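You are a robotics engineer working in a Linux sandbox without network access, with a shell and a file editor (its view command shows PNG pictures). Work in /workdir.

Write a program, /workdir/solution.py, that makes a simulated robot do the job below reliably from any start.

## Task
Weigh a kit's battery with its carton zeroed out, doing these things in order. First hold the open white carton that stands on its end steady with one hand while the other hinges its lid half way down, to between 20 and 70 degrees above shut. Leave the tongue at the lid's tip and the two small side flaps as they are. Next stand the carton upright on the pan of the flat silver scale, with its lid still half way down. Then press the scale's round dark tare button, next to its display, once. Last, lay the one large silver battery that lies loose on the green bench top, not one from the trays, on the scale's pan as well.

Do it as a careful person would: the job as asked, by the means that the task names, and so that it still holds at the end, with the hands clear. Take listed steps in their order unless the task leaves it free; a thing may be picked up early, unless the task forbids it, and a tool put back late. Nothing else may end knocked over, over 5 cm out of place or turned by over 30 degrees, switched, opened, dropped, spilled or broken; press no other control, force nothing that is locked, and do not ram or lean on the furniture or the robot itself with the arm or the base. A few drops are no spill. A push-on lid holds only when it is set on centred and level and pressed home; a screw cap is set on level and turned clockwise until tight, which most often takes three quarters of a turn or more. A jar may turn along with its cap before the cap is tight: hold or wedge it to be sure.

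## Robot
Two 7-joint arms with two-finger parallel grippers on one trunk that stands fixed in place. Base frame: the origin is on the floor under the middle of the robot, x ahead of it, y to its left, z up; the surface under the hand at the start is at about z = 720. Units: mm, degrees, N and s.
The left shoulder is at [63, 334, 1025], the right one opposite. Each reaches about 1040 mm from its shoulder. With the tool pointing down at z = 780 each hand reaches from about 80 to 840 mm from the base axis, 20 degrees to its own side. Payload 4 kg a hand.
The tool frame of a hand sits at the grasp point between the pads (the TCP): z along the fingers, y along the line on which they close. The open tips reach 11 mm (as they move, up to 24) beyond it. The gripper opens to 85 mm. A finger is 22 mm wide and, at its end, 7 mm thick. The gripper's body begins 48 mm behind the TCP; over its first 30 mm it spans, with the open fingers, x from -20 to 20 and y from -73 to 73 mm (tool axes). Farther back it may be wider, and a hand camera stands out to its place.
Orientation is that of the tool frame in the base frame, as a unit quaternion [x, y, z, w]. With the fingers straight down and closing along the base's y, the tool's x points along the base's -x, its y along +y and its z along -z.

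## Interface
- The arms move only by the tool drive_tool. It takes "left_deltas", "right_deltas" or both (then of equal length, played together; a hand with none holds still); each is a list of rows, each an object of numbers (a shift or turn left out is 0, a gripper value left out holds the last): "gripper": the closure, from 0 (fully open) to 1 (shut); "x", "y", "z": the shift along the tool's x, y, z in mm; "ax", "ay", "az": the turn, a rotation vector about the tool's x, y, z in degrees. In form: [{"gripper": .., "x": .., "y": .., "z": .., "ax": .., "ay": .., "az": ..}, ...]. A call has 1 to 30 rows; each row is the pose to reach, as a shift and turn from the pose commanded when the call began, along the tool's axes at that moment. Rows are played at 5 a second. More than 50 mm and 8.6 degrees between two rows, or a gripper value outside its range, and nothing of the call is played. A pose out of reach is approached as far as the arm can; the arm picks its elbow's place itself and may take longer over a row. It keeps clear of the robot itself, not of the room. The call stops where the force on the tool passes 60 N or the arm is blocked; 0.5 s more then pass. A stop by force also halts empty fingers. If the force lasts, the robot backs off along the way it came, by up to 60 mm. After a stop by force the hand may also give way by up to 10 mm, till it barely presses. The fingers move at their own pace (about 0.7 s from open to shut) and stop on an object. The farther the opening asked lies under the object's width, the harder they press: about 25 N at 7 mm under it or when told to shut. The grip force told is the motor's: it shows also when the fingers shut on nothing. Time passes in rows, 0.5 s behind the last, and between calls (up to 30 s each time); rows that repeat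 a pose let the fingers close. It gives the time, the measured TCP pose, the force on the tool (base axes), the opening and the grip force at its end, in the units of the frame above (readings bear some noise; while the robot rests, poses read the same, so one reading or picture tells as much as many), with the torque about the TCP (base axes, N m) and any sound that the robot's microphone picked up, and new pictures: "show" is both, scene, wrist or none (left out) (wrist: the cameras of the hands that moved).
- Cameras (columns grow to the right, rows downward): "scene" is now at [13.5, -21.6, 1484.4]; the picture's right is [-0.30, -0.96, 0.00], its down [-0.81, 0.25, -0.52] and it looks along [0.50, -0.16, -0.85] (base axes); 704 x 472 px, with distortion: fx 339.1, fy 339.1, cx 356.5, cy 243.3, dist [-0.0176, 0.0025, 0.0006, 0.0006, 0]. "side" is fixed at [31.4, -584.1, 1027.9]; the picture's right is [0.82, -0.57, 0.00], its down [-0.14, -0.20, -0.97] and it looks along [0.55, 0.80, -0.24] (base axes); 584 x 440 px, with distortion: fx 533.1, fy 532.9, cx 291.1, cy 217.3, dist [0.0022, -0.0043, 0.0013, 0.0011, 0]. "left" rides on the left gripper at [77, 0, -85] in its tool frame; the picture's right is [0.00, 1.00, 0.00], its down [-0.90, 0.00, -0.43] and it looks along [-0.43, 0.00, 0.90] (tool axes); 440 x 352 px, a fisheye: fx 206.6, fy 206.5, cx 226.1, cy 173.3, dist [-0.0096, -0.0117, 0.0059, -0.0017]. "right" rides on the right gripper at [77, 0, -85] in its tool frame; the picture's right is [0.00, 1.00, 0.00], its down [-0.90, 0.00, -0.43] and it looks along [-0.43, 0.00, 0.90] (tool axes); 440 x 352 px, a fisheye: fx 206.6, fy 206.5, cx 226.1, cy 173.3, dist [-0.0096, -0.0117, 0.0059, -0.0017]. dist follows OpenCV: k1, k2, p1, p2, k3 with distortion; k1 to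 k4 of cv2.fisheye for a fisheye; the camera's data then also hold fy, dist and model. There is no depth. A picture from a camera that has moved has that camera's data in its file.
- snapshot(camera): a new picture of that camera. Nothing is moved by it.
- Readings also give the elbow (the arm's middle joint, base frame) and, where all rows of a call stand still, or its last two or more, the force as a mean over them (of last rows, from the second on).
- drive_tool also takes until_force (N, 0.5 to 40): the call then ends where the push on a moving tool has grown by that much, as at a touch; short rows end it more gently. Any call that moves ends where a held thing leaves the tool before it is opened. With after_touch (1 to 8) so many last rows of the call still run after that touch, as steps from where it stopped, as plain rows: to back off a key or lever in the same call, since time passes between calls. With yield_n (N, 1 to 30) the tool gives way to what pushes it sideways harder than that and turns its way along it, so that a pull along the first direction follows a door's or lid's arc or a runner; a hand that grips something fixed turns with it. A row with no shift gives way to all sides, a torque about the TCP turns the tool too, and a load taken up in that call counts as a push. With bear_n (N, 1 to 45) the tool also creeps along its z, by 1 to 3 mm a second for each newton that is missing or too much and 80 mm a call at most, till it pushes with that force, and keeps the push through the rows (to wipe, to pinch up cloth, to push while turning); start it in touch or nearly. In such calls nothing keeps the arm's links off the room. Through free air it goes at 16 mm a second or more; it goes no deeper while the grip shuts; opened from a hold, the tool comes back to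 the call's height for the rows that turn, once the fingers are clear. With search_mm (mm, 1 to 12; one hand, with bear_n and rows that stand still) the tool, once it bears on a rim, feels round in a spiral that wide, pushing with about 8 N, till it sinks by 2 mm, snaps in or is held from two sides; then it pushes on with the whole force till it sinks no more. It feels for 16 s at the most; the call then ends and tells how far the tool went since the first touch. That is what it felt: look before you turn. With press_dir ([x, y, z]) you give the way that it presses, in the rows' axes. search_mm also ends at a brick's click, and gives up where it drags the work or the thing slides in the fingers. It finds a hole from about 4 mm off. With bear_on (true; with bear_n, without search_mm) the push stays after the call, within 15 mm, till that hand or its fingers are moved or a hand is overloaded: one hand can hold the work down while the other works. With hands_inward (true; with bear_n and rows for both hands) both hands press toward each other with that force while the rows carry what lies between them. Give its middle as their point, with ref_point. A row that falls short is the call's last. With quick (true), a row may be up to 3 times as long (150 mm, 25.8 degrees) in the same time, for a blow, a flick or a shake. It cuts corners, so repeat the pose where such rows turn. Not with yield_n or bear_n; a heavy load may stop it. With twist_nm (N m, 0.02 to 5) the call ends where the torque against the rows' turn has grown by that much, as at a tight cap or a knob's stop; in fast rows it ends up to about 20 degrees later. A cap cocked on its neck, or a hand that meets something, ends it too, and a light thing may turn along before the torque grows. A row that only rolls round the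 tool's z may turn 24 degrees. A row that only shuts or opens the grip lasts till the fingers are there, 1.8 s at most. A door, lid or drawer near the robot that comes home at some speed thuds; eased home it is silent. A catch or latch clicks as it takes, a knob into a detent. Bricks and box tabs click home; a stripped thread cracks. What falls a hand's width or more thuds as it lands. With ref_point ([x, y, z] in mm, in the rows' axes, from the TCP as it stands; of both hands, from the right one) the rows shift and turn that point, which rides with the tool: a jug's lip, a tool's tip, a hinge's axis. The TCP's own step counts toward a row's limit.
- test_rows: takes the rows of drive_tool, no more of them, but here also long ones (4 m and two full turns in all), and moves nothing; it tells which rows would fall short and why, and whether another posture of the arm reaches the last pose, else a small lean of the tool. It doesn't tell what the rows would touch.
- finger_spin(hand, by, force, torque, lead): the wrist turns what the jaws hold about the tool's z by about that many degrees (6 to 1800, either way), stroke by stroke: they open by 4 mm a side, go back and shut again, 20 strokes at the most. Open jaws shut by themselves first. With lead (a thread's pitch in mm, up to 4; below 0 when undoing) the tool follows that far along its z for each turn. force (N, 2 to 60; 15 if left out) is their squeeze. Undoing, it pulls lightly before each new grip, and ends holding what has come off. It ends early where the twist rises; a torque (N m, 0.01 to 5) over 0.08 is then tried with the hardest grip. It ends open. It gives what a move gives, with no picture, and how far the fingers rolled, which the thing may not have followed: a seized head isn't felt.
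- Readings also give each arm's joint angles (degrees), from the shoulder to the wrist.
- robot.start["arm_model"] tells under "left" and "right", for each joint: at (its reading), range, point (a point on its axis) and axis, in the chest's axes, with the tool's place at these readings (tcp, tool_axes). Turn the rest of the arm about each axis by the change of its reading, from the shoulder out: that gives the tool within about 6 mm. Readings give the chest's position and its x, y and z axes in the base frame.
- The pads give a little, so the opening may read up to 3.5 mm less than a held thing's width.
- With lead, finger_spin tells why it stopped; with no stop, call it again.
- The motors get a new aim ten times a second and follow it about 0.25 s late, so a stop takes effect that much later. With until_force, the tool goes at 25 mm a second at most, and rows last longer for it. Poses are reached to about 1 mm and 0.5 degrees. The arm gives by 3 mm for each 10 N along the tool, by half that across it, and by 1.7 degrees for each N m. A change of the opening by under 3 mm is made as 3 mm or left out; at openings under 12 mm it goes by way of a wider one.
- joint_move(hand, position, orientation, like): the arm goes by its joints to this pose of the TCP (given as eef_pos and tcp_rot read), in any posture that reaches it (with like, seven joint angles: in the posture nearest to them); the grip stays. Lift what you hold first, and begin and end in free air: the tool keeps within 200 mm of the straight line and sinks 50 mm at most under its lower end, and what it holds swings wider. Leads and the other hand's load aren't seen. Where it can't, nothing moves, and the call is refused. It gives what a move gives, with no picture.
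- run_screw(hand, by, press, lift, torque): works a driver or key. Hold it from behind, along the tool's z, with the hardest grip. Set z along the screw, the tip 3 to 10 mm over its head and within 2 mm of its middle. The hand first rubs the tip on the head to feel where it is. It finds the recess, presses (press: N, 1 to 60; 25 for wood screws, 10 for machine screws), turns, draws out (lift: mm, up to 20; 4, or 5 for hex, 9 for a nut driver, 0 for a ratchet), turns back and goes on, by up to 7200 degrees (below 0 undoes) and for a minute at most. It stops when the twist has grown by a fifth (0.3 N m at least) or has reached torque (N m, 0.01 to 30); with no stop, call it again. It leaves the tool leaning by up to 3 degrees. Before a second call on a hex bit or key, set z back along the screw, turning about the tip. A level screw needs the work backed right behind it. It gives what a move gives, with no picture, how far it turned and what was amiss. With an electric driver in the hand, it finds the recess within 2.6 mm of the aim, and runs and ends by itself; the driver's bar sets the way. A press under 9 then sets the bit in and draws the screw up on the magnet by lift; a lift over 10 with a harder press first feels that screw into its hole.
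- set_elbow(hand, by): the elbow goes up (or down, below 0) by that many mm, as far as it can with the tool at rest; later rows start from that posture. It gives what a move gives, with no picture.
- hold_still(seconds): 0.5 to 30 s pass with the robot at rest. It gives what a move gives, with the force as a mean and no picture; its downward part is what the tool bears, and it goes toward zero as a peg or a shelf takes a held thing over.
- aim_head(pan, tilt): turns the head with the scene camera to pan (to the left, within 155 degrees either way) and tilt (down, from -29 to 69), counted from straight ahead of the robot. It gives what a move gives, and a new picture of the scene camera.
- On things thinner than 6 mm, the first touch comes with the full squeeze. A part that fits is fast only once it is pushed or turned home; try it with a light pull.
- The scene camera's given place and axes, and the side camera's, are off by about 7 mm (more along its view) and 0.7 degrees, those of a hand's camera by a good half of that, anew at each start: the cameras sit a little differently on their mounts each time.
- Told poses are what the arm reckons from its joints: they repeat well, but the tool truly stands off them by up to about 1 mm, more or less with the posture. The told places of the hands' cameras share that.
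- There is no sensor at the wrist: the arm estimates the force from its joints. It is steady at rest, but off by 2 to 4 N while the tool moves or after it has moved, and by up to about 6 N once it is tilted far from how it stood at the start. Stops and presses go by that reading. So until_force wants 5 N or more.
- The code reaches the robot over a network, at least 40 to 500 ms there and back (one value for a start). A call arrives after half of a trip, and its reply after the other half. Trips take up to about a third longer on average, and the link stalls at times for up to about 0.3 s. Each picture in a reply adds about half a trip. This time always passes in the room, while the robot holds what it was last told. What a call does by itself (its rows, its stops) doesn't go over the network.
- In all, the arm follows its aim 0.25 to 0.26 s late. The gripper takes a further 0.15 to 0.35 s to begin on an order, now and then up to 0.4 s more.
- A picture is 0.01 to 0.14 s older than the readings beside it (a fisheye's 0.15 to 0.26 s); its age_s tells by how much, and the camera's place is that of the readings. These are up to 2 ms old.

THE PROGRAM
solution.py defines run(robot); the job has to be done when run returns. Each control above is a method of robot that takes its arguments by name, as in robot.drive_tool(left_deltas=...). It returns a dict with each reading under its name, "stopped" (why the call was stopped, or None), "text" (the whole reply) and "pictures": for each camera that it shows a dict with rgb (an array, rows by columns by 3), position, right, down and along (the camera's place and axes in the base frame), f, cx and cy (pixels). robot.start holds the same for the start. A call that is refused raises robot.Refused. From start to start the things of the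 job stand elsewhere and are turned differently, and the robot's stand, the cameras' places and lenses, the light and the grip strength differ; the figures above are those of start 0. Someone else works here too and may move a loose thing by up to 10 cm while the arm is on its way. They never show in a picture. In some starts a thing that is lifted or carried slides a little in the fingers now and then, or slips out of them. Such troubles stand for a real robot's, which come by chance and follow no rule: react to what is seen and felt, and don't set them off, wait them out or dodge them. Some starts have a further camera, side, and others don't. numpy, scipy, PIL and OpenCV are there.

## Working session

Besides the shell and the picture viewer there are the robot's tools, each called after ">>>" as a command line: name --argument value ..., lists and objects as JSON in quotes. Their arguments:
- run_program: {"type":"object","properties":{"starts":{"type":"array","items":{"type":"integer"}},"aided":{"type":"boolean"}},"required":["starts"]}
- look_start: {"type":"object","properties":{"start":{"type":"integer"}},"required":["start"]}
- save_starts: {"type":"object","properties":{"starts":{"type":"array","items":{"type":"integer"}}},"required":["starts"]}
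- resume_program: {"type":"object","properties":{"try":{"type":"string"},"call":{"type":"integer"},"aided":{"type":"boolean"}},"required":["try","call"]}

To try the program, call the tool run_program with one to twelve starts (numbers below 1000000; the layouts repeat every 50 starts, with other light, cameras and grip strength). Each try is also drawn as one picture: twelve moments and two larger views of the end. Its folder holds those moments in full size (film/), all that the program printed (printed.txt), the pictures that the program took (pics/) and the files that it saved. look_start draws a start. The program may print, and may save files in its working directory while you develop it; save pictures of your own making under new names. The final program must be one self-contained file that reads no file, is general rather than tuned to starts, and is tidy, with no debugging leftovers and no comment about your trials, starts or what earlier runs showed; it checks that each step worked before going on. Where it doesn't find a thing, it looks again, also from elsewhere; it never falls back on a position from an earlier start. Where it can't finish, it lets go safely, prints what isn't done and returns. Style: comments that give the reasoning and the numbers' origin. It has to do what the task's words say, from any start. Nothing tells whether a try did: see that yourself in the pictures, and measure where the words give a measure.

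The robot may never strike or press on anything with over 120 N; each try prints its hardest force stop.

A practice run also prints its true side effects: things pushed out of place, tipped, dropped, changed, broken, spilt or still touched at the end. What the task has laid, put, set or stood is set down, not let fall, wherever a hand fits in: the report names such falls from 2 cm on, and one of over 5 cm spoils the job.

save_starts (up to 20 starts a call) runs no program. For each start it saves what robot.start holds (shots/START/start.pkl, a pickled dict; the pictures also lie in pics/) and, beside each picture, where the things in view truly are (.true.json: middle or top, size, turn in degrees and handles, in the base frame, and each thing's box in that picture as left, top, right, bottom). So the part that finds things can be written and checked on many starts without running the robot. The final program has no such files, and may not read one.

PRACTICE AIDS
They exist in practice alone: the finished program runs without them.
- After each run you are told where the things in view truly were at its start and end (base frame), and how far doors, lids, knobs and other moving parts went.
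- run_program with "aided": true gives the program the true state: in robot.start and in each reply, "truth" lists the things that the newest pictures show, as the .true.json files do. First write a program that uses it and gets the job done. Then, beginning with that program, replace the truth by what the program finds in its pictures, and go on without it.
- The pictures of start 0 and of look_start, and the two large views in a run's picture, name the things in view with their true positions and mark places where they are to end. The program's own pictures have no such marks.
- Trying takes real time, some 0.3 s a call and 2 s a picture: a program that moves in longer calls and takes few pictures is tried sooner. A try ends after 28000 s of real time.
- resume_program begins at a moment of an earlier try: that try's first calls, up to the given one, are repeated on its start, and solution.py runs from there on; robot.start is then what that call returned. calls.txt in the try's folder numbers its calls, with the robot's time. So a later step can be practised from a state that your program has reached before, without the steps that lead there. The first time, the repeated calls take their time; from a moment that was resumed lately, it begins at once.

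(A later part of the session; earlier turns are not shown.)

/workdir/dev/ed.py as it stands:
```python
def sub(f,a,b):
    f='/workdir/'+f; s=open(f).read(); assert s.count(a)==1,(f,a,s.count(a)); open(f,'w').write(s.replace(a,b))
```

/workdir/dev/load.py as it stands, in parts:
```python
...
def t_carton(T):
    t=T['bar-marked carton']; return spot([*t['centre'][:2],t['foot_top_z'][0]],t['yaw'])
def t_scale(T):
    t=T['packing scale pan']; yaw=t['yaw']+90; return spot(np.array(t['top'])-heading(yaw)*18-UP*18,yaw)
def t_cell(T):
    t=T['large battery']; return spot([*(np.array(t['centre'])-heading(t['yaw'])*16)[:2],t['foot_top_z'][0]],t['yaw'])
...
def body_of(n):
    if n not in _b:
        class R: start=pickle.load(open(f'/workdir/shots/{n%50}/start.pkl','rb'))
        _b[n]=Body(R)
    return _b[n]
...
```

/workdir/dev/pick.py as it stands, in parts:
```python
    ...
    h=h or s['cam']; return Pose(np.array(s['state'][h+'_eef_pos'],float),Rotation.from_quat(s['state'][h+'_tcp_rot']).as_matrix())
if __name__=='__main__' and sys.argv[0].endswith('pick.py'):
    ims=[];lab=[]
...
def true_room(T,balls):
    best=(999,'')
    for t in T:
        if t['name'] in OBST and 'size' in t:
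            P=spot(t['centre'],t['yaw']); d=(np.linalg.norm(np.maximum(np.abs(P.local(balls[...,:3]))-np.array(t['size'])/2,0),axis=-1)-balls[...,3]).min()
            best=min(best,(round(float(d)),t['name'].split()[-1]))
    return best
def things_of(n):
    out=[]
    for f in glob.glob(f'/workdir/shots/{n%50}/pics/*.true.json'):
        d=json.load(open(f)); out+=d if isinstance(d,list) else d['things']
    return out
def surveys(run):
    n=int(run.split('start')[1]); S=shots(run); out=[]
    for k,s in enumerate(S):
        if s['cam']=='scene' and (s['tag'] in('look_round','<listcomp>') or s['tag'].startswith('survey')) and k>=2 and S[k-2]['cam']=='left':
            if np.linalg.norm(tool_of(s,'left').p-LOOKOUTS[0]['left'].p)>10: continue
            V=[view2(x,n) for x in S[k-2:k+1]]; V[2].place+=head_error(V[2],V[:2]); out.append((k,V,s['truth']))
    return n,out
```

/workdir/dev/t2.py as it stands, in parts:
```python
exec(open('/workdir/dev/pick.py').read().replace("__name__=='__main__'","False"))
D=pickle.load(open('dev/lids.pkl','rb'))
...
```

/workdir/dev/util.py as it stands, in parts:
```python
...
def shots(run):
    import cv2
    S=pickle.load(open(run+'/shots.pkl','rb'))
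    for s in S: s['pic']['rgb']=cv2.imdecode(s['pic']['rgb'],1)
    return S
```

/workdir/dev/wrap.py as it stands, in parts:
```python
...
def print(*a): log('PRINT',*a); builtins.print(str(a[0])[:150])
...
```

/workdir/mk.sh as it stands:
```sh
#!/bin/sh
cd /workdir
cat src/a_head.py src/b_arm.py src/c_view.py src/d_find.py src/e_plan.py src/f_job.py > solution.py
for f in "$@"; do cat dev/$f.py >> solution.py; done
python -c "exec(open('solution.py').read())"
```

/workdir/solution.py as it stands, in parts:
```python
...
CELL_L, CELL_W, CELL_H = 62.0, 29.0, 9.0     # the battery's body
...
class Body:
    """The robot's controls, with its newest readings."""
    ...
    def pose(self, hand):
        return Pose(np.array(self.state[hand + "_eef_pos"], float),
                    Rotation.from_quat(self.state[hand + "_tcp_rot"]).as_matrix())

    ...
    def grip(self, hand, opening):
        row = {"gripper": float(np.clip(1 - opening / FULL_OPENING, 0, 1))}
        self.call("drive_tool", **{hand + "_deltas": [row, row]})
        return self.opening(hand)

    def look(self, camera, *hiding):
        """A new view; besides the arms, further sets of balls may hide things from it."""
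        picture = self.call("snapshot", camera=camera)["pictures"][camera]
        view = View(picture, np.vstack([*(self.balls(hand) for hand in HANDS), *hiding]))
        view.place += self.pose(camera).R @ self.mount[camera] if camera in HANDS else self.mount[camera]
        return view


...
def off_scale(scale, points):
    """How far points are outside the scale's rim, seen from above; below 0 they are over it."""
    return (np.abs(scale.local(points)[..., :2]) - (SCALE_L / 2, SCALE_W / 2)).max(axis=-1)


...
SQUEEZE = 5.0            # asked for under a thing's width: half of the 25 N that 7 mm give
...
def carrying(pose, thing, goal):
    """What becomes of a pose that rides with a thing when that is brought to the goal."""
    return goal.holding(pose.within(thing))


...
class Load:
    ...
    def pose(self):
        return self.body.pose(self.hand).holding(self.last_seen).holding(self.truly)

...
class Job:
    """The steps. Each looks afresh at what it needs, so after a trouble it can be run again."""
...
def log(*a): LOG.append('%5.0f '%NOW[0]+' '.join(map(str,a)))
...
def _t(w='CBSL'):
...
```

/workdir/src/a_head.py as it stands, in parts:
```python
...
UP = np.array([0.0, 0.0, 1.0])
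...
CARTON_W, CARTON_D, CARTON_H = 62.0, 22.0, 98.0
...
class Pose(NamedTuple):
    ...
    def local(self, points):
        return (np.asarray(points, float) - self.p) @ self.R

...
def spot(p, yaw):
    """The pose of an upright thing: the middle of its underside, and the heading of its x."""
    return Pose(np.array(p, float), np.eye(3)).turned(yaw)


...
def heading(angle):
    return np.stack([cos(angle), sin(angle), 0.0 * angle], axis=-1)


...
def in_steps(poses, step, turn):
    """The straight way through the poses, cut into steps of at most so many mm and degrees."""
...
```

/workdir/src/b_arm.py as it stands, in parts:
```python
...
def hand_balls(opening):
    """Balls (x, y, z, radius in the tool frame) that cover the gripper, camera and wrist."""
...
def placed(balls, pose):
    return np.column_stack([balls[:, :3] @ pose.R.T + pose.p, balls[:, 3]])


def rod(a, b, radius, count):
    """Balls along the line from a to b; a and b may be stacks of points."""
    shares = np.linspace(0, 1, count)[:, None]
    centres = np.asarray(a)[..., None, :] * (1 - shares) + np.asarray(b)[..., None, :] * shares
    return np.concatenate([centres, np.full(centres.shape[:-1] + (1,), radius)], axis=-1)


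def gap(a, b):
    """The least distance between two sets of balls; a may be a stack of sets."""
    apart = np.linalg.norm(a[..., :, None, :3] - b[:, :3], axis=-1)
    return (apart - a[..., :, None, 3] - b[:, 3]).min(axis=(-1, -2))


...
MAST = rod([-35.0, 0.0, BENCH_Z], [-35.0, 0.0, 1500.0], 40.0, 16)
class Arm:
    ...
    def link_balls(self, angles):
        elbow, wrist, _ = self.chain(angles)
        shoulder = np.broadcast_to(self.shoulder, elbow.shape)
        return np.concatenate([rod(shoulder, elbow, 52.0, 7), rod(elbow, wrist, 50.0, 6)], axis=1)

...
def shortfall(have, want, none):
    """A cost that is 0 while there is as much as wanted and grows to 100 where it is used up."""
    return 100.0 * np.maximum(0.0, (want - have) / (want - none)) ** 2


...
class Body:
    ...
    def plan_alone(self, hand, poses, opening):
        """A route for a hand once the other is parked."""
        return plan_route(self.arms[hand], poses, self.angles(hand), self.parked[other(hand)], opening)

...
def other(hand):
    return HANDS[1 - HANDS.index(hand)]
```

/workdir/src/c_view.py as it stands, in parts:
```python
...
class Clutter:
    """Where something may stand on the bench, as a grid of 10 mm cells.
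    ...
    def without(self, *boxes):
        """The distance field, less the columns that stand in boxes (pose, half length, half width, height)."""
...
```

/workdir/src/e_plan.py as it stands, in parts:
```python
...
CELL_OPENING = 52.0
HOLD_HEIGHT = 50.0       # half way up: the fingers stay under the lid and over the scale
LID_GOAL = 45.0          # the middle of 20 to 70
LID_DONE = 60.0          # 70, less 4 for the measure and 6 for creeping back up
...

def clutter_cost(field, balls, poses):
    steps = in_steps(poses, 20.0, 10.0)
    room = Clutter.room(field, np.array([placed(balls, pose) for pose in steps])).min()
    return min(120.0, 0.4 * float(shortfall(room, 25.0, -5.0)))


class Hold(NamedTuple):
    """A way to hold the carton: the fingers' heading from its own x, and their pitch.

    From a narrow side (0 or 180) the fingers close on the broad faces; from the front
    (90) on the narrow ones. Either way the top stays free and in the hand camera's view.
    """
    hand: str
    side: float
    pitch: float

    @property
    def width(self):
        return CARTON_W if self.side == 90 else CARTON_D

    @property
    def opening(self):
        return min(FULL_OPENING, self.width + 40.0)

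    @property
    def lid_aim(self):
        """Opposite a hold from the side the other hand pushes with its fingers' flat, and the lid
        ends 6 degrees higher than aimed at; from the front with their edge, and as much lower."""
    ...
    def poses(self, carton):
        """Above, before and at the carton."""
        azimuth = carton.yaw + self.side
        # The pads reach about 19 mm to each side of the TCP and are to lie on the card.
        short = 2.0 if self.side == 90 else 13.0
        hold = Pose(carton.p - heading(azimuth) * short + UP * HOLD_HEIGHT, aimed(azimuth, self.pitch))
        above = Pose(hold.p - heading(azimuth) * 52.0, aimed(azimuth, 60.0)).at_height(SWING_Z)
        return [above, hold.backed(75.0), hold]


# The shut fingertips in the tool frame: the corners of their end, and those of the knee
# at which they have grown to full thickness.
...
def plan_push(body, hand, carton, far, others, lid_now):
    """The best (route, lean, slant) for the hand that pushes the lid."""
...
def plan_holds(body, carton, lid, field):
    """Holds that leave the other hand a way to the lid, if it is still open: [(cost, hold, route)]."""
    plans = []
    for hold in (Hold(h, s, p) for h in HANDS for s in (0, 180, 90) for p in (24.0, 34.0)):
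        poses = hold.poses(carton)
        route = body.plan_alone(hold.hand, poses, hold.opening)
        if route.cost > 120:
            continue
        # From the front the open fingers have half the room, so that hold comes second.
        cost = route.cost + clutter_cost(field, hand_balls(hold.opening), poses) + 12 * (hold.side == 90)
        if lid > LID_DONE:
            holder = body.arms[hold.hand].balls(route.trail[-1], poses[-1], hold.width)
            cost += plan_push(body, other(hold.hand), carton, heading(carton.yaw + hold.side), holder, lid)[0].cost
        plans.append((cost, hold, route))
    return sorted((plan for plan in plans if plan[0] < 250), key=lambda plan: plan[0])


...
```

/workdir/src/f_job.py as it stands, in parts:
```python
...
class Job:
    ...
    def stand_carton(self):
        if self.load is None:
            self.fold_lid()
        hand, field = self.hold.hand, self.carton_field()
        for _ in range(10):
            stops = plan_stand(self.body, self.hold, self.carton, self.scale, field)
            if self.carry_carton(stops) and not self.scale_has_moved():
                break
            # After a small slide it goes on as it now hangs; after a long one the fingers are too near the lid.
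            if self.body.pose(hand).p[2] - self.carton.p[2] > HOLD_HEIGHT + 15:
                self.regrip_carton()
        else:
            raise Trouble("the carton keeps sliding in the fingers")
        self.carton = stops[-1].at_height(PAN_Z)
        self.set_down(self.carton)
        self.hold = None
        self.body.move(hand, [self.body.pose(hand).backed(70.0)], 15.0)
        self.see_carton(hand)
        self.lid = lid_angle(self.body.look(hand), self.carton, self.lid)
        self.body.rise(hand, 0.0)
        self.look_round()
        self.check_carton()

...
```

```bash
cd /workdir && cat > dev/t.py <<'E'
exec(open('/workdir/dev/pick.py').read().replace("__name__=='__main__'","False"))
part=int(sys.argv[1]); res=pickle.load(open(f'dev/holds{part}.pkl','rb')); new=[]
def sf(h,w,n): return 100*max(0,(w-h)/(w-n))**2
for run in sorted(glob.glob('runs/01[45]_start*'))[part::2]:
    n,out=surveys(run); out=[o for o in out if t_carton(o[2]).p[2]>730]
    if not out or not os.path.exists(f'shots/{n%50}/start.pkl'): continue
    k,V,T=out[0]; s=t_scale(T); b=body_of(n); b.state=shots(run)[4]['state']; cl=Clutter(V); TT=things_of(n)
    field=cl.without((t_cell(T),85,45,60),(s,130,105,math.inf))
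    for m,sp,cp,yaw,R in res:
        if m!=n: continue
        P=sorted((rc+min(120,.4*sf(room,25,-5))+12*(h[1]==90)+pc,tr[0]) for h,rc,room,tr,pc in R if rc<=120)
        if P[0][0]<110 and P[0][1]>=12: continue
        c=spot(cp,yaw); R=[((*h,50),*r) for h,*r in R]
        HOLD_HEIGHT=66.0
        for hold in (Hold(h, s_, p) for h in HANDS for s_ in (0, 180, 90) for p in (24.0, 34.0)):
            poses=hold.poses(c); route=b.plan_alone(hold.hand,poses,hold.opening)
            if route.cost>200: continue
            balls=np.array([placed(hand_balls(hold.opening),p) for p in in_steps(poses,20,10)])
            holder=b.arms[hold.hand].balls(route.trail[-1],poses[-1],hold.width)
            pp=plan_push(b,other(hold.hand),c,heading(c.yaw+hold.side),holder,118)
            R.append(((*hold,66),route.cost,float(Clutter.room(field,balls).min()),true_room(TT,balls),pp[0].cost))
        new.append((n,sp,cp,yaw,R))
pickle.dump(new,open(f'dev/holdsb{part}.pkl','wb'))
E
(timeout 570 python dev/t.py 0 & timeout 570 python dev/t.py 1; wait); cat > dev/t3.py <<'E'
import pickle,numpy as np
res=sum((pickle.load(open(f'/workdir/dev/holdsb{i}.pkl','rb')) for i in (0,1)),[])
def sf(h,w,n): return 100*max(0,(w-h)/(w-n))**2
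print(len(res))
for name,ok,wt in (('old',lambda h:h[3]==50,.4),('side34',lambda h:h[3]==50 or (h[1]!=90 and h[2]==34),.4),('side34',lambda h:h[3]==50 or (h[1]!=90 and h[2]==34),.5),('all',lambda h:True,.4)):
    B=[]
    for n,s,c,yaw,R in res:
        P=sorted((rc+wt*sf(room,25,-5)+12*(h[1]==90)+5*(h[3]>50)+pc,h,rc,room,tr,pc) for h,rc,room,tr,pc in R if rc<=120 and ok(h))
        t,h,rc,room,tr,pc=P[0]; B.append((tr[0],round(rc),round(pc),round(t)))
    B=np.array(B); print(name,wt,'true',np.sort(B[:,0])[:12],'route',np.sort(B[:,1])[::-1][:12],'push',np.sort(B[:,2])[::-1][:8],'tot',np.sort(B[:,3])[::-1][:5])
E
python dev/t3.py
```

```text
59
old 0.4 true [-10  -9  -8  -7  -6  -1  -1   4   4   4   5   6] route [118 113 111 111 108 107 105  96  88  80  79  78] push [132 113 106  98  90  85  81  78] tot [213 191 177 177 177]
side34 0.4 true [-10  -7  -6  -1   4   4   4   5   7   8  12  14] route [118 113 111 111 108  88  80  79  78  77  75  75] push [132 113 106  98  90  85  81  78] tot [191 177 177 173 161]
side34 0.5 true [-7 -6 -1  4  4  7  8 12 16 19 21 21] route [118 113 111 111 108 103 102  96  88  80  79  78] push [132 113 106  98  94  90  85  81] tot [196 195 191 179 178]
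all 0.4 true [-10  -7  -6  -1   4   4   4   5   7   8  12  14] route [118 113 111 111 108  88  80  79  78  77  75  69] push [117 113 102  91  85  80  77  71] tot [191 177 173 167 153]
```

```bash
cd /workdir && cat > dev/t3.py <<'E'
exec(open('/workdir/dev/pick.py').read().replace("__name__=='__main__'","False"))
res=sum((pickle.load(open(f'/workdir/dev/holdsb{i}.pkl','rb')) for i in (0,1)),[])
def sf(h,w,n): return 100*max(0,(w-h)/(w-n))**2
def real(s,c,yaw,h):
    global HOLD_HEIGHT
    HOLD_HEIGHT=h[3]; hold=Hold(*h[:3]); balls=np.array([placed(hand_balls(hold.opening),p) for p in in_steps(hold.poses(spot(c,yaw)),10,10)]).reshape(-1,4)
    st=s+(-70,-160,0); knob=rod(st+UP*20,st+UP*62,16,5)
    P=spot(st+UP*10,95); base=(np.linalg.norm(np.maximum(np.abs(P.local(balls[...,:3]))-(31,16,10),0),axis=-1)-balls[...,3]).min()
    return round(min(gap(balls,knob),base))
for name,ok,wt in (('old',lambda h:h[3]==50,.4),('old',lambda h:h[3]==50,.6),('side34',lambda h:h[3]==50 or (h[1]!=90 and h[2]==34),.4),('side34',lambda h:h[3]==50 or (h[1]!=90 and h[2]==34),.5),('side34',lambda h:h[3]==50 or (h[1]!=90 and h[2]==34),.6)):
    B=[]
    for n,s,c,yaw,R in res:
        P=sorted((rc+wt*sf(room,25,-5)+12*(h[1]==90)+5*(h[3]>50)+pc,h,rc,room,tr,pc) for h,rc,room,tr,pc in R if rc<=120 and ok(h))
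        t,h,rc,room,tr,pc=P[0]; B.append((real(s,c,yaw,h),round(rc),round(pc),round(t),round(room)))
    B=np.array(B); o=np.argsort(B[:,0])[:9]; print(name,wt,'real',B[o,0],'est',B[o,4],'route',np.sort(B[:,1])[::-1][:12],'tot',np.sort(B[:,3])[::-1][:5])
print(real(np.array([650,180,720.]),np.array([488,154,720.]),128,('right',0,34.,50)))
E
python dev/t3.py
```

```text
old 0.4 real [ 4  7 12 12 13 13 16 19 19] est [-34 -30 -31 -15  -7  -5 -29 -32  -5] route [118 113 111 111 108 107 105  96  88  80  79  78] tot [213 191 177 177 177]
old 0.6 real [13 13 19 19 20 27 29 31 32] est [ -5  -7 -32  -5 -27 -12   9 -24 -15] route [118 113 112 112 111 111 109 108 107 105 103 102] tot [286 212 200 191 191]
side34 0.4 real [12 13 13 16 17 19 20 21 23] est [-15  -5  -7 -29 -23  -5 -26  -5  -7] route [118 113 111 111 108  88  80  79  78  77  75  75] tot [191 177 177 173 161]
side34 0.5 real [13 13 17 19 20 23 27 28 29] est [ -5  -7 -23  -5 -26  -7 -12 -19   9] route [118 113 111 111 108 103 102  96  88  80  79  78] tot [196 195 191 179 178]
side34 0.6 real [13 13 19 27 28 29 30 32 32] est [ -5  -7  -5 -12 -19   9  -8 -21 -15] route [118 113 112 111 111 108 107 105 103 102  96  95] tot [220 212 191 186 182]
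10
```

```bash
cd /workdir && cat > dev/e1.py <<'E'
exec(open('/workdir/dev/ed.py').read())
sub('src/e_plan.py','''HOLD_HEIGHT = 50.0       # half way up: the fingers stay under the lid and over the scale
''','')
sub('src/e_plan.py','''def clutter_cost(field, balls, poses):
    steps = in_steps(poses, 20.0, 10.0)
    room = Clutter.room(field, np.array([placed(balls, pose) for pose in steps])).min()
    return min(120.0, 0.4 * float(shortfall(room, 25.0, -5.0)))
''','''def clutter_cost(field, balls, poses, most=120.0):
    """For the nearest that the balls come to things; the map makes these up to 35 mm too large."""
    steps = in_steps(poses, 20.0, 10.0)
    room = Clutter.room(field, np.array([placed(balls, pose) for pose in steps])).min()
    return min(most, 0.4 * float(shortfall(room, 25.0, -5.0)))
''')
sub('src/e_plan.py','''    """A way to hold the carton: the fingers' heading from its own x, and their pitch.
''','''    """A way to hold the carton: the fingers' heading from its own x, their pitch and height.
''')
sub('src/e_plan.py','''    pitch: float

    @property
    def width(self):
        return CARTON_W''','''    pitch: float
    height: float

    @property
    def width(self):
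        return CARTON_W''')
sub('src/e_plan.py','UP * HOLD_HEIGHT, aimed','UP * self.height, aimed')
sub('src/e_plan.py','''# The shut fingertips in the tool frame''','''# Half way up, the fingers stay under the lid and over the scale; steeper than 34 degrees, the
# camera would be in the other hand's way. The higher holds lift the wrist over a neighbour.
HOLDS = ([Hold(hand, side, pitch, 50.0) for hand in HANDS for side in (0, 180, 90) for pitch in (24.0, 34.0)]
         + [Hold(hand, side, 34.0, 62.0) for hand in HANDS for side in (0, 180)])

# The shut fingertips in the tool frame''')
sub('src/e_plan.py','''    for hold in (Hold(h, s, p) for h in HANDS for s in (0, 180, 90) for p in (24.0, 34.0)):
''','''    for hold in HOLDS:
''')
sub('src/e_plan.py','''        # From the front the open fingers have half the room, so that hold comes second.
        cost = route.cost + clutter_cost(field, hand_balls(hold.opening), poses) + 12 * (hold.side == 90)
''','''        # From the front the open fingers have half the room, and higher up the carton may slide less far.
        cost = (route.cost + clutter_cost(field, hand_balls(hold.opening), poses, math.inf)
                + 12 * (hold.side == 90 or hold.height > 50))
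''')
sub('src/f_job.py','HOLD_HEIGHT + 15','self.hold.height + 15')
E
python dev/e1.py && ./mk.sh wrap && cat > dev/t3.py <<'E'
exec(open('/workdir/dev/pick.py').read().replace("__name__=='__main__'","False"))
res=sum((pickle.load(open(f'/workdir/dev/holdsb{i}.pkl','rb')) for i in (0,1)),[])
def sf(h,w,n): return 100*max(0,(w-h)/(w-n))**2
for n,s,c,yaw,R in res:
    P=sorted((rc+.4*sf(room,25,-5)+12*(h[1]==90 or h[3]>50)+pc,h,rc,room,tr,pc) for h,rc,room,tr,pc in R if rc<=120 and (h[3]==50 or (h[1]!=90 and h[2]==34)))
    t,h,rc,room,tr,pc=P[0]; b=body_of(n); hold=Hold(*h); C=spot(c,yaw)
    if rc>75 or pc>85:
        r=b.plan_alone(hold.hand,hold.poses(C),hold.opening); a=b.arms[hold.hand]; links=a.link_balls(r.trail); m=np.minimum(r.trail-a.ranges[:,0],a.ranges[:,1]-r.trail).min(0)
        oth=np.vstack([b.parked[other(hold.hand)],MAST])
        print(c[:2].round(),round(yaw),h,'route',round(r.cost),'margin j%d %.0f'%(m.argmin()+1,m.min()),'low %.0f elbow %.0f gap %.0f jump %.0f'%((links[...,2]-links[...,3]).min()-720,links[:,6,2].min()-720,gap(links,oth).min(),np.abs(np.diff(r.trail,axis=0)).max()),end=' | ')
        holder=a.balls(r.trail[-1],hold.poses(C)[-1],hold.width); p,le,sl=plan_push(b,other(hold.hand),C,heading(yaw+hold.side),holder,118); a=b.arms[other(hold.hand)]; links=a.link_balls(p.trail); m=np.minimum(p.trail-a.ranges[:,0],a.ranges[:,1]-p.trail).min(0)
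        hands=np.array([placed(hand_balls(0),q) for q in in_steps(p.poses,45,12)])
        print('push',round(p.cost),le,sl,'j%d %.0f gap %.0f hand %.0f'%(m.argmin()+1,m.min(),gap(links,np.vstack([holder,MAST])).min(),gap(hands,holder).min()))
E
python dev/t3.py
```

```text
[409.  76.] 16 ('right', 0, 34.0, 50) route 107 margin j4 15 low 173 elbow 512 gap 35 jump 23 | push 30 126.0 12.0 j4 22 gap 61 hand 21
[374.  95.] 15 ('right', 90, 34.0, 50) route 3 margin j4 32 low 173 elbow 421 gap 256 jump 13 | push 132 108.0 12.0 j4 7 gap 206 hand 19
[384.  31.] -170 ('left', 90, 34.0, 50) route 111 margin j4 5 low 173 elbow 396 gap 257 jump 16 | push 21 126.0 12.0 j4 26 gap 130 hand 19
[438.  56.] -65 ('right', 90, 34.0, 50) route 111 margin j4 5 low 173 elbow 465 gap 110 jump 22 | push 68 108.0 12.0 j6 20 gap 150 hand 19
[366.  42.] 88 ('left', 180, 24.0, 50) route 74 margin j4 14 low 126 elbow 323 gap 257 jump 19 | push 38 108.0 0.0 j4 34 gap 154 hand 30
[397.  94.] 104 ('left', 180, 24.0, 50) route 119 margin j4 4 low 126 elbow 391 gap 257 jump 24 | push 19 126.0 0.0 j4 25 gap 86 hand 30
[375. 145.] 23 ('left', 180, 34.0, 50) route 32 margin j6 21 low 173 elbow 443 gap 257 jump 8 | push 111 108.0 12.0 j6 30 gap 25 hand 21
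[362. 129.] 14 ('right', 90, 24.0, 50) route 41 margin j4 30 low 126 elbow 317 gap 257 jump 18 | push 107 108.0 0.0 j4 10 gap 65 hand 26
[407.   8.] 122 ('right', 180, 34.0, 50) route 32 margin j6 23 low 173 elbow 451 gap 71 jump 8 | push 88 108.0 12.0 j6 23 gap 38 hand 21
[423.  -2.] 109 ('right', 180, 34.0, 50) route 77 margin j6 12 low 173 elbow 375 gap 67 jump 10 | push 61 108.0 12.0 j6 24 gap 56 hand 21
[429.  12.] 112 ('right', 180, 34.0, 50) route 80 margin j6 12 low 173 elbow 365 gap 63 jump 10 | push 58 126.0 12.0 j6 24 gap 39 hand 21
[439. 113.] -43 ('right', 0, 34.0, 50) route 94 margin j5 22 low 173 elbow 406 gap 28 jump 8 | push 43 126.0 0.0 j6 30 gap 66 hand 10
[420.  52.] 22 ('right', 90, 34.0, 50) route 2 margin j7 39 low 173 elbow 475 gap 257 jump 10 | push 98 108.0 12.0 j4 13 gap 85 hand 19
[437.  79.] -58 ('right', 90, 34.0, 50) route 113 margin j4 5 low 173 elbow 436 gap 128 jump 20 | push 52 108.0 12.0 j6 25 gap 195 hand 19
[411.  59.] -168 ('left', 90, 34.0, 50) route 88 margin j4 9 low 173 elbow 475 gap 257 jump 15 | push 13 126.0 12.0 j4 34 gap 172 hand 19
[376.   5.] -2 ('right', 90, 24.0, 50) route 80 margin j4 11 low 126 elbow 384 gap 257 jump 20 | push 36 126.0 0.0 j4 19 gap 54 hand 26
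[402.  39.] 15 ('right', 90, 34.0, 50) route 2 margin j4 34 low 173 elbow 421 gap 257 jump 12 | push 91 108.0 12.0 j4 14 gap 70 hand 19
[465. 141.] -51 ('right', 90, 24.0, 50) route 75 margin j4 11 low 126 elbow 329 gap 148 jump 23 | push 36 108.0 0.0 j6 34 gap 206 hand 26
[448. 113.] -42 ('right', 0, 34.0, 50) route 77 margin j5 23 low 173 elbow 410 gap 34 jump 8 | push 36 126.0 0.0 j6 29 gap 72 hand 10
```

```bash
cd /workdir && cat dev/prov.py; for r in 015_start27 015_start51 014_start16; do grep -B4 -A12 "slipped out" runs/$r/log.txt | grep -E "load|plan_cell|held|slid|find_cell|stop" | cut -c1-170; echo; done
```

```text
# ---- provoke awkward battery places
CASES={(383,-146):'tub',(413,-144):'tub45',(328,-161):'stamp',(386,-159):'lean3',(351,-197):'pad',(330,-115):'lean',(279,-187):'lean2',(279,-187):'lean2',(233,-220):"relay"}
def provoke(job,case):
    b=job.body; T=TRUTH
    job.look_round(with_cell=True)
    def front(name): t=T[name]; P=spot(t['centre'],t['yaw']); return P.world(rectangle((0,0),np.array(t['size'][:2])/2,0))[:,0].min(), t['centre'][1]
    z=2; out=180.0; kinds=PINCHES[2:]
    if case=='tub': x,y=front('clear kit tub'); y+=30; x-=21
    if case=='tub45': x,y=front('clear kit tub'); y+=40; x-=42; kinds=PINCHES[:1]; out=135.0
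    if case=='stamp': x,y=front('rubber stamp'); x-=21
    if case=='rim': x,y=front('packing scale'); y+=30; x-=19
    if case=='pad': x,y=front('ink pad'); x-=19
    if case=='lean': x,y=front('packing scale'); x-=5; y+=30; z=19
    if case=='lean2': x,y=front('packing scale'); x-=6; y+=40; z=19; kinds=PINCHES[:2]; out=140.0
    if case=='lean3': x,y=front('packing scale'); x-=12; y+=20; z=19; kinds=PINCHES[1:2]; out=170.0
    if case=='relay': x,y,out=job.cell.p[0]+30,-290,200.0
    best=None
    for hand in HANDS:
        for p in kinds:
            g=p.poses(job.cell); e=p.poses(spot([x,y,720],out-p.side))[1].shifted(UP*z)
            far=e.shifted(heading(180)*80)
            way=[g[1].at_height(900),far.at_height(900),far.shifted(UP*3),e]
            r=b.plan_alone(hand,[over(b.arms[hand],g[0]),g[1],*way,e.backed(100)],85)
            if best is None or r.cost<best[0]: best=(r.cost,hand,p,way,r)
    c,hand,p,way,r=best; log('prov',round(c),hand,p)
    job.begin(hand,r,p.opening); job.reach_cell(hand,lambda c:p.poses(c)[1]); log('pinched',b.grip(hand,p.width-SQUEEZE))
    if case in('rim','lean','lean2','lean3'): way[2]=way[3].shifted(UP*25)
    b.move(hand,way[:3],20.0); b.move(hand,way[3:],8.0); b.grip(hand,p.opening)
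    job.let_go(); b.grip(hand,85); b.look('scene'); log('PROVOKED',case,_t())
def run(robot):
    try:
        t={t['name']:t for t in robot.start['truth']}; TRUTH.update(t)
        c=t['large battery']['centre']; case=min(CASES.items(),key=lambda kv:np.hypot(kv[0][0]-c[0],kv[0][1]-c[1]))[1]
        job=Job(robot); job.get_ready(); Job.check_carton=lambda s:None
        def p(): provoke(job,case)
        job.attempt(p,3); CLOSE[0]=(999,)
        global cell_ways, carton_balls
        if case=='relay':
            cw=cell_ways
            def cell_ways(cell,*a): return cw(cell,*a) if cell.p[1]>-200 else []
        print(case+str(job.attempt(job.lay_cell,3)))
    finally:
        log('END',_t(),'closest',CLOSE[0]); pickle.dump(SHOTS,open('shots.pkl','wb')); open('log.txt','w').write('\n'.join(LOG)+'\n')
  186 load #43 (262 -118 720 y-115 t0) 0.86 off [-0.1  0.6 -0.4] -0.6 B(262 -117 720 y-115 t0)
  187 held #44 (264 -119 752 y-115 t0) 0.86  B(264 -118 752 y-115 t0)
  189 held #45 (280 -80 753 y-103 t0) 0.86  B(280 -79 753 y-103 t0)
  191    stop stopped in row 4 (left hand): the held thing left the tool; the commanded p None ('left', np.float64(778.6), np.float64(1.0))
  213 find_cell #48 (292 -57 720 y-94 t0) B(289 -56 720 y-95 t0)
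  213 plan_cell [(89, 'left', 0.0, 18), (112, 'left', 180.0, 28), (151, 'right', 180.0, 27), (174, 'right', 0.0, 50), '(292 -57 753 y-94 t0)', '(400 180 753 y45 t0)', '(4

  325 load #54 (399 -104 720 y177 t0) 0.81 off [-0.1  0.2 -0.6] -0.9 B(399 -104 720 y178 t0)
  328 held #55 (400 -105 753 y178 t0) 0.83  B(401 -106 752 y178 t0)
  333    stop stopped in row 13 (left hand): the held thing left the tool; the commanded  None ('left', np.float64(779.5), np.float64(-1.0))
  369 find_cell #58 (401 81 720 y-135 t0) B(399 81 720 y-135 t0)
  369 plan_cell [(56, 'right', 180.0, 13), (59, 'left', 0.0, 9), (65, 'left', 180.0, 23), (74, 'right', 0.0, 24), '(401 81 753 y-135 t0)', '(420 120 753 y-36 t0)', '(420 

  251 load #51 (376 -198 720 y108 t0) 0.85 off [-0.1  0.6  0.6] -0.3 B(376 -199 720 y108 t0)
  253 held #52 (378 -201 753 y108 t0) 0.79  B(378 -203 752 y108 t0)
  257    stop stopped in row 18 (left hand): the held thing left the tool; the commanded  None ('left', np.float64(779.0), np.float64(0.0))
  290 find_cell #55 (396 75 720 y84 t0) B(396 74 720 y84 t0)
  290 plan_cell [(143, 'left', 0.0, 8), (147, 'right', 0.0, 13), (148, 'right', 180.0, 13), (148, 'left', 180.0, 13), '(396 75 753 y84 t0)', '(400 100 753 y86 t0)', '(419
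```

```bash
cd /workdir && cat > dev/slip.py <<'E'

# ---- practice only: let the battery fall at a chosen distance from the scale's rim
DROP={DROPS}
_take=Job.take_cell; _drive=Body.drive; ARMED=[None]; _run2=run
def take(self,hand,flip):
    _take(self,hand,flip)
    if ARMED[0] is not None: ARMED[1:]=[self]
Job.take_cell=take
def drive(self,hand,poses,*a,**k):
    if len(ARMED)>1 and ARMED[0] is not None and ARMED[1].load is not None:
        job=ARMED[1]; here=self.pose(hand); held=job.load.pose()
        for p in in_steps([here,*poses],1.0,1.0):
            if off_scale(job.scale,carrying(held,here,p).p)<ARMED[0]:
                r=_drive(self,hand,[p],*a,**k)
                if r: return r
                self.grip(hand,CELL_W+4); self.grip(hand,CELL_W-SQUEEZE); self.look(hand); log('DROPPED',ARMED[0],_t()); ARMED[0]=None
                return 'dropped'
    return _drive(self,hand,poses,*a,**k)
Body.drive=drive
def run(robot):
    c={t['name']:t for t in robot.start['truth']}['bar-marked carton']['centre']
    ARMED[0]=min(DROP.items(),key=lambda kv:np.hypot(kv[0][0]-c[0],kv[0][1]-c[1]))[1]
    _run2(robot)
E
cat > dev/mkslip.py <<'E'
import sys
exec(open('/workdir/dev/pick.py').read().replace("__name__=='__main__'","False"))
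D={}
for a in sys.argv[1:]:
    n,d=map(int,a.split(':')); c=t_carton({t['name']:t for t in things_of(n)}); D[(int(c.p[0]),int(c.p[1]))]=d
os.system('./mk.sh wrap'); open('solution.py','a').write(open('dev/slip.py').read().replace('{DROPS}',repr(D))); print(D)
E
python dev/mkslip.py 21:45 19:24 17:14 0:4 9:10 23:4 25:-1 24:8
```

```text
{(366, 23): 45, (498, 203): 24, (483, 152): 14, (408, 95): 4, (488, 154): 10, (420, 109): 4, (454, 80): -1, (514, 25): 8}
```

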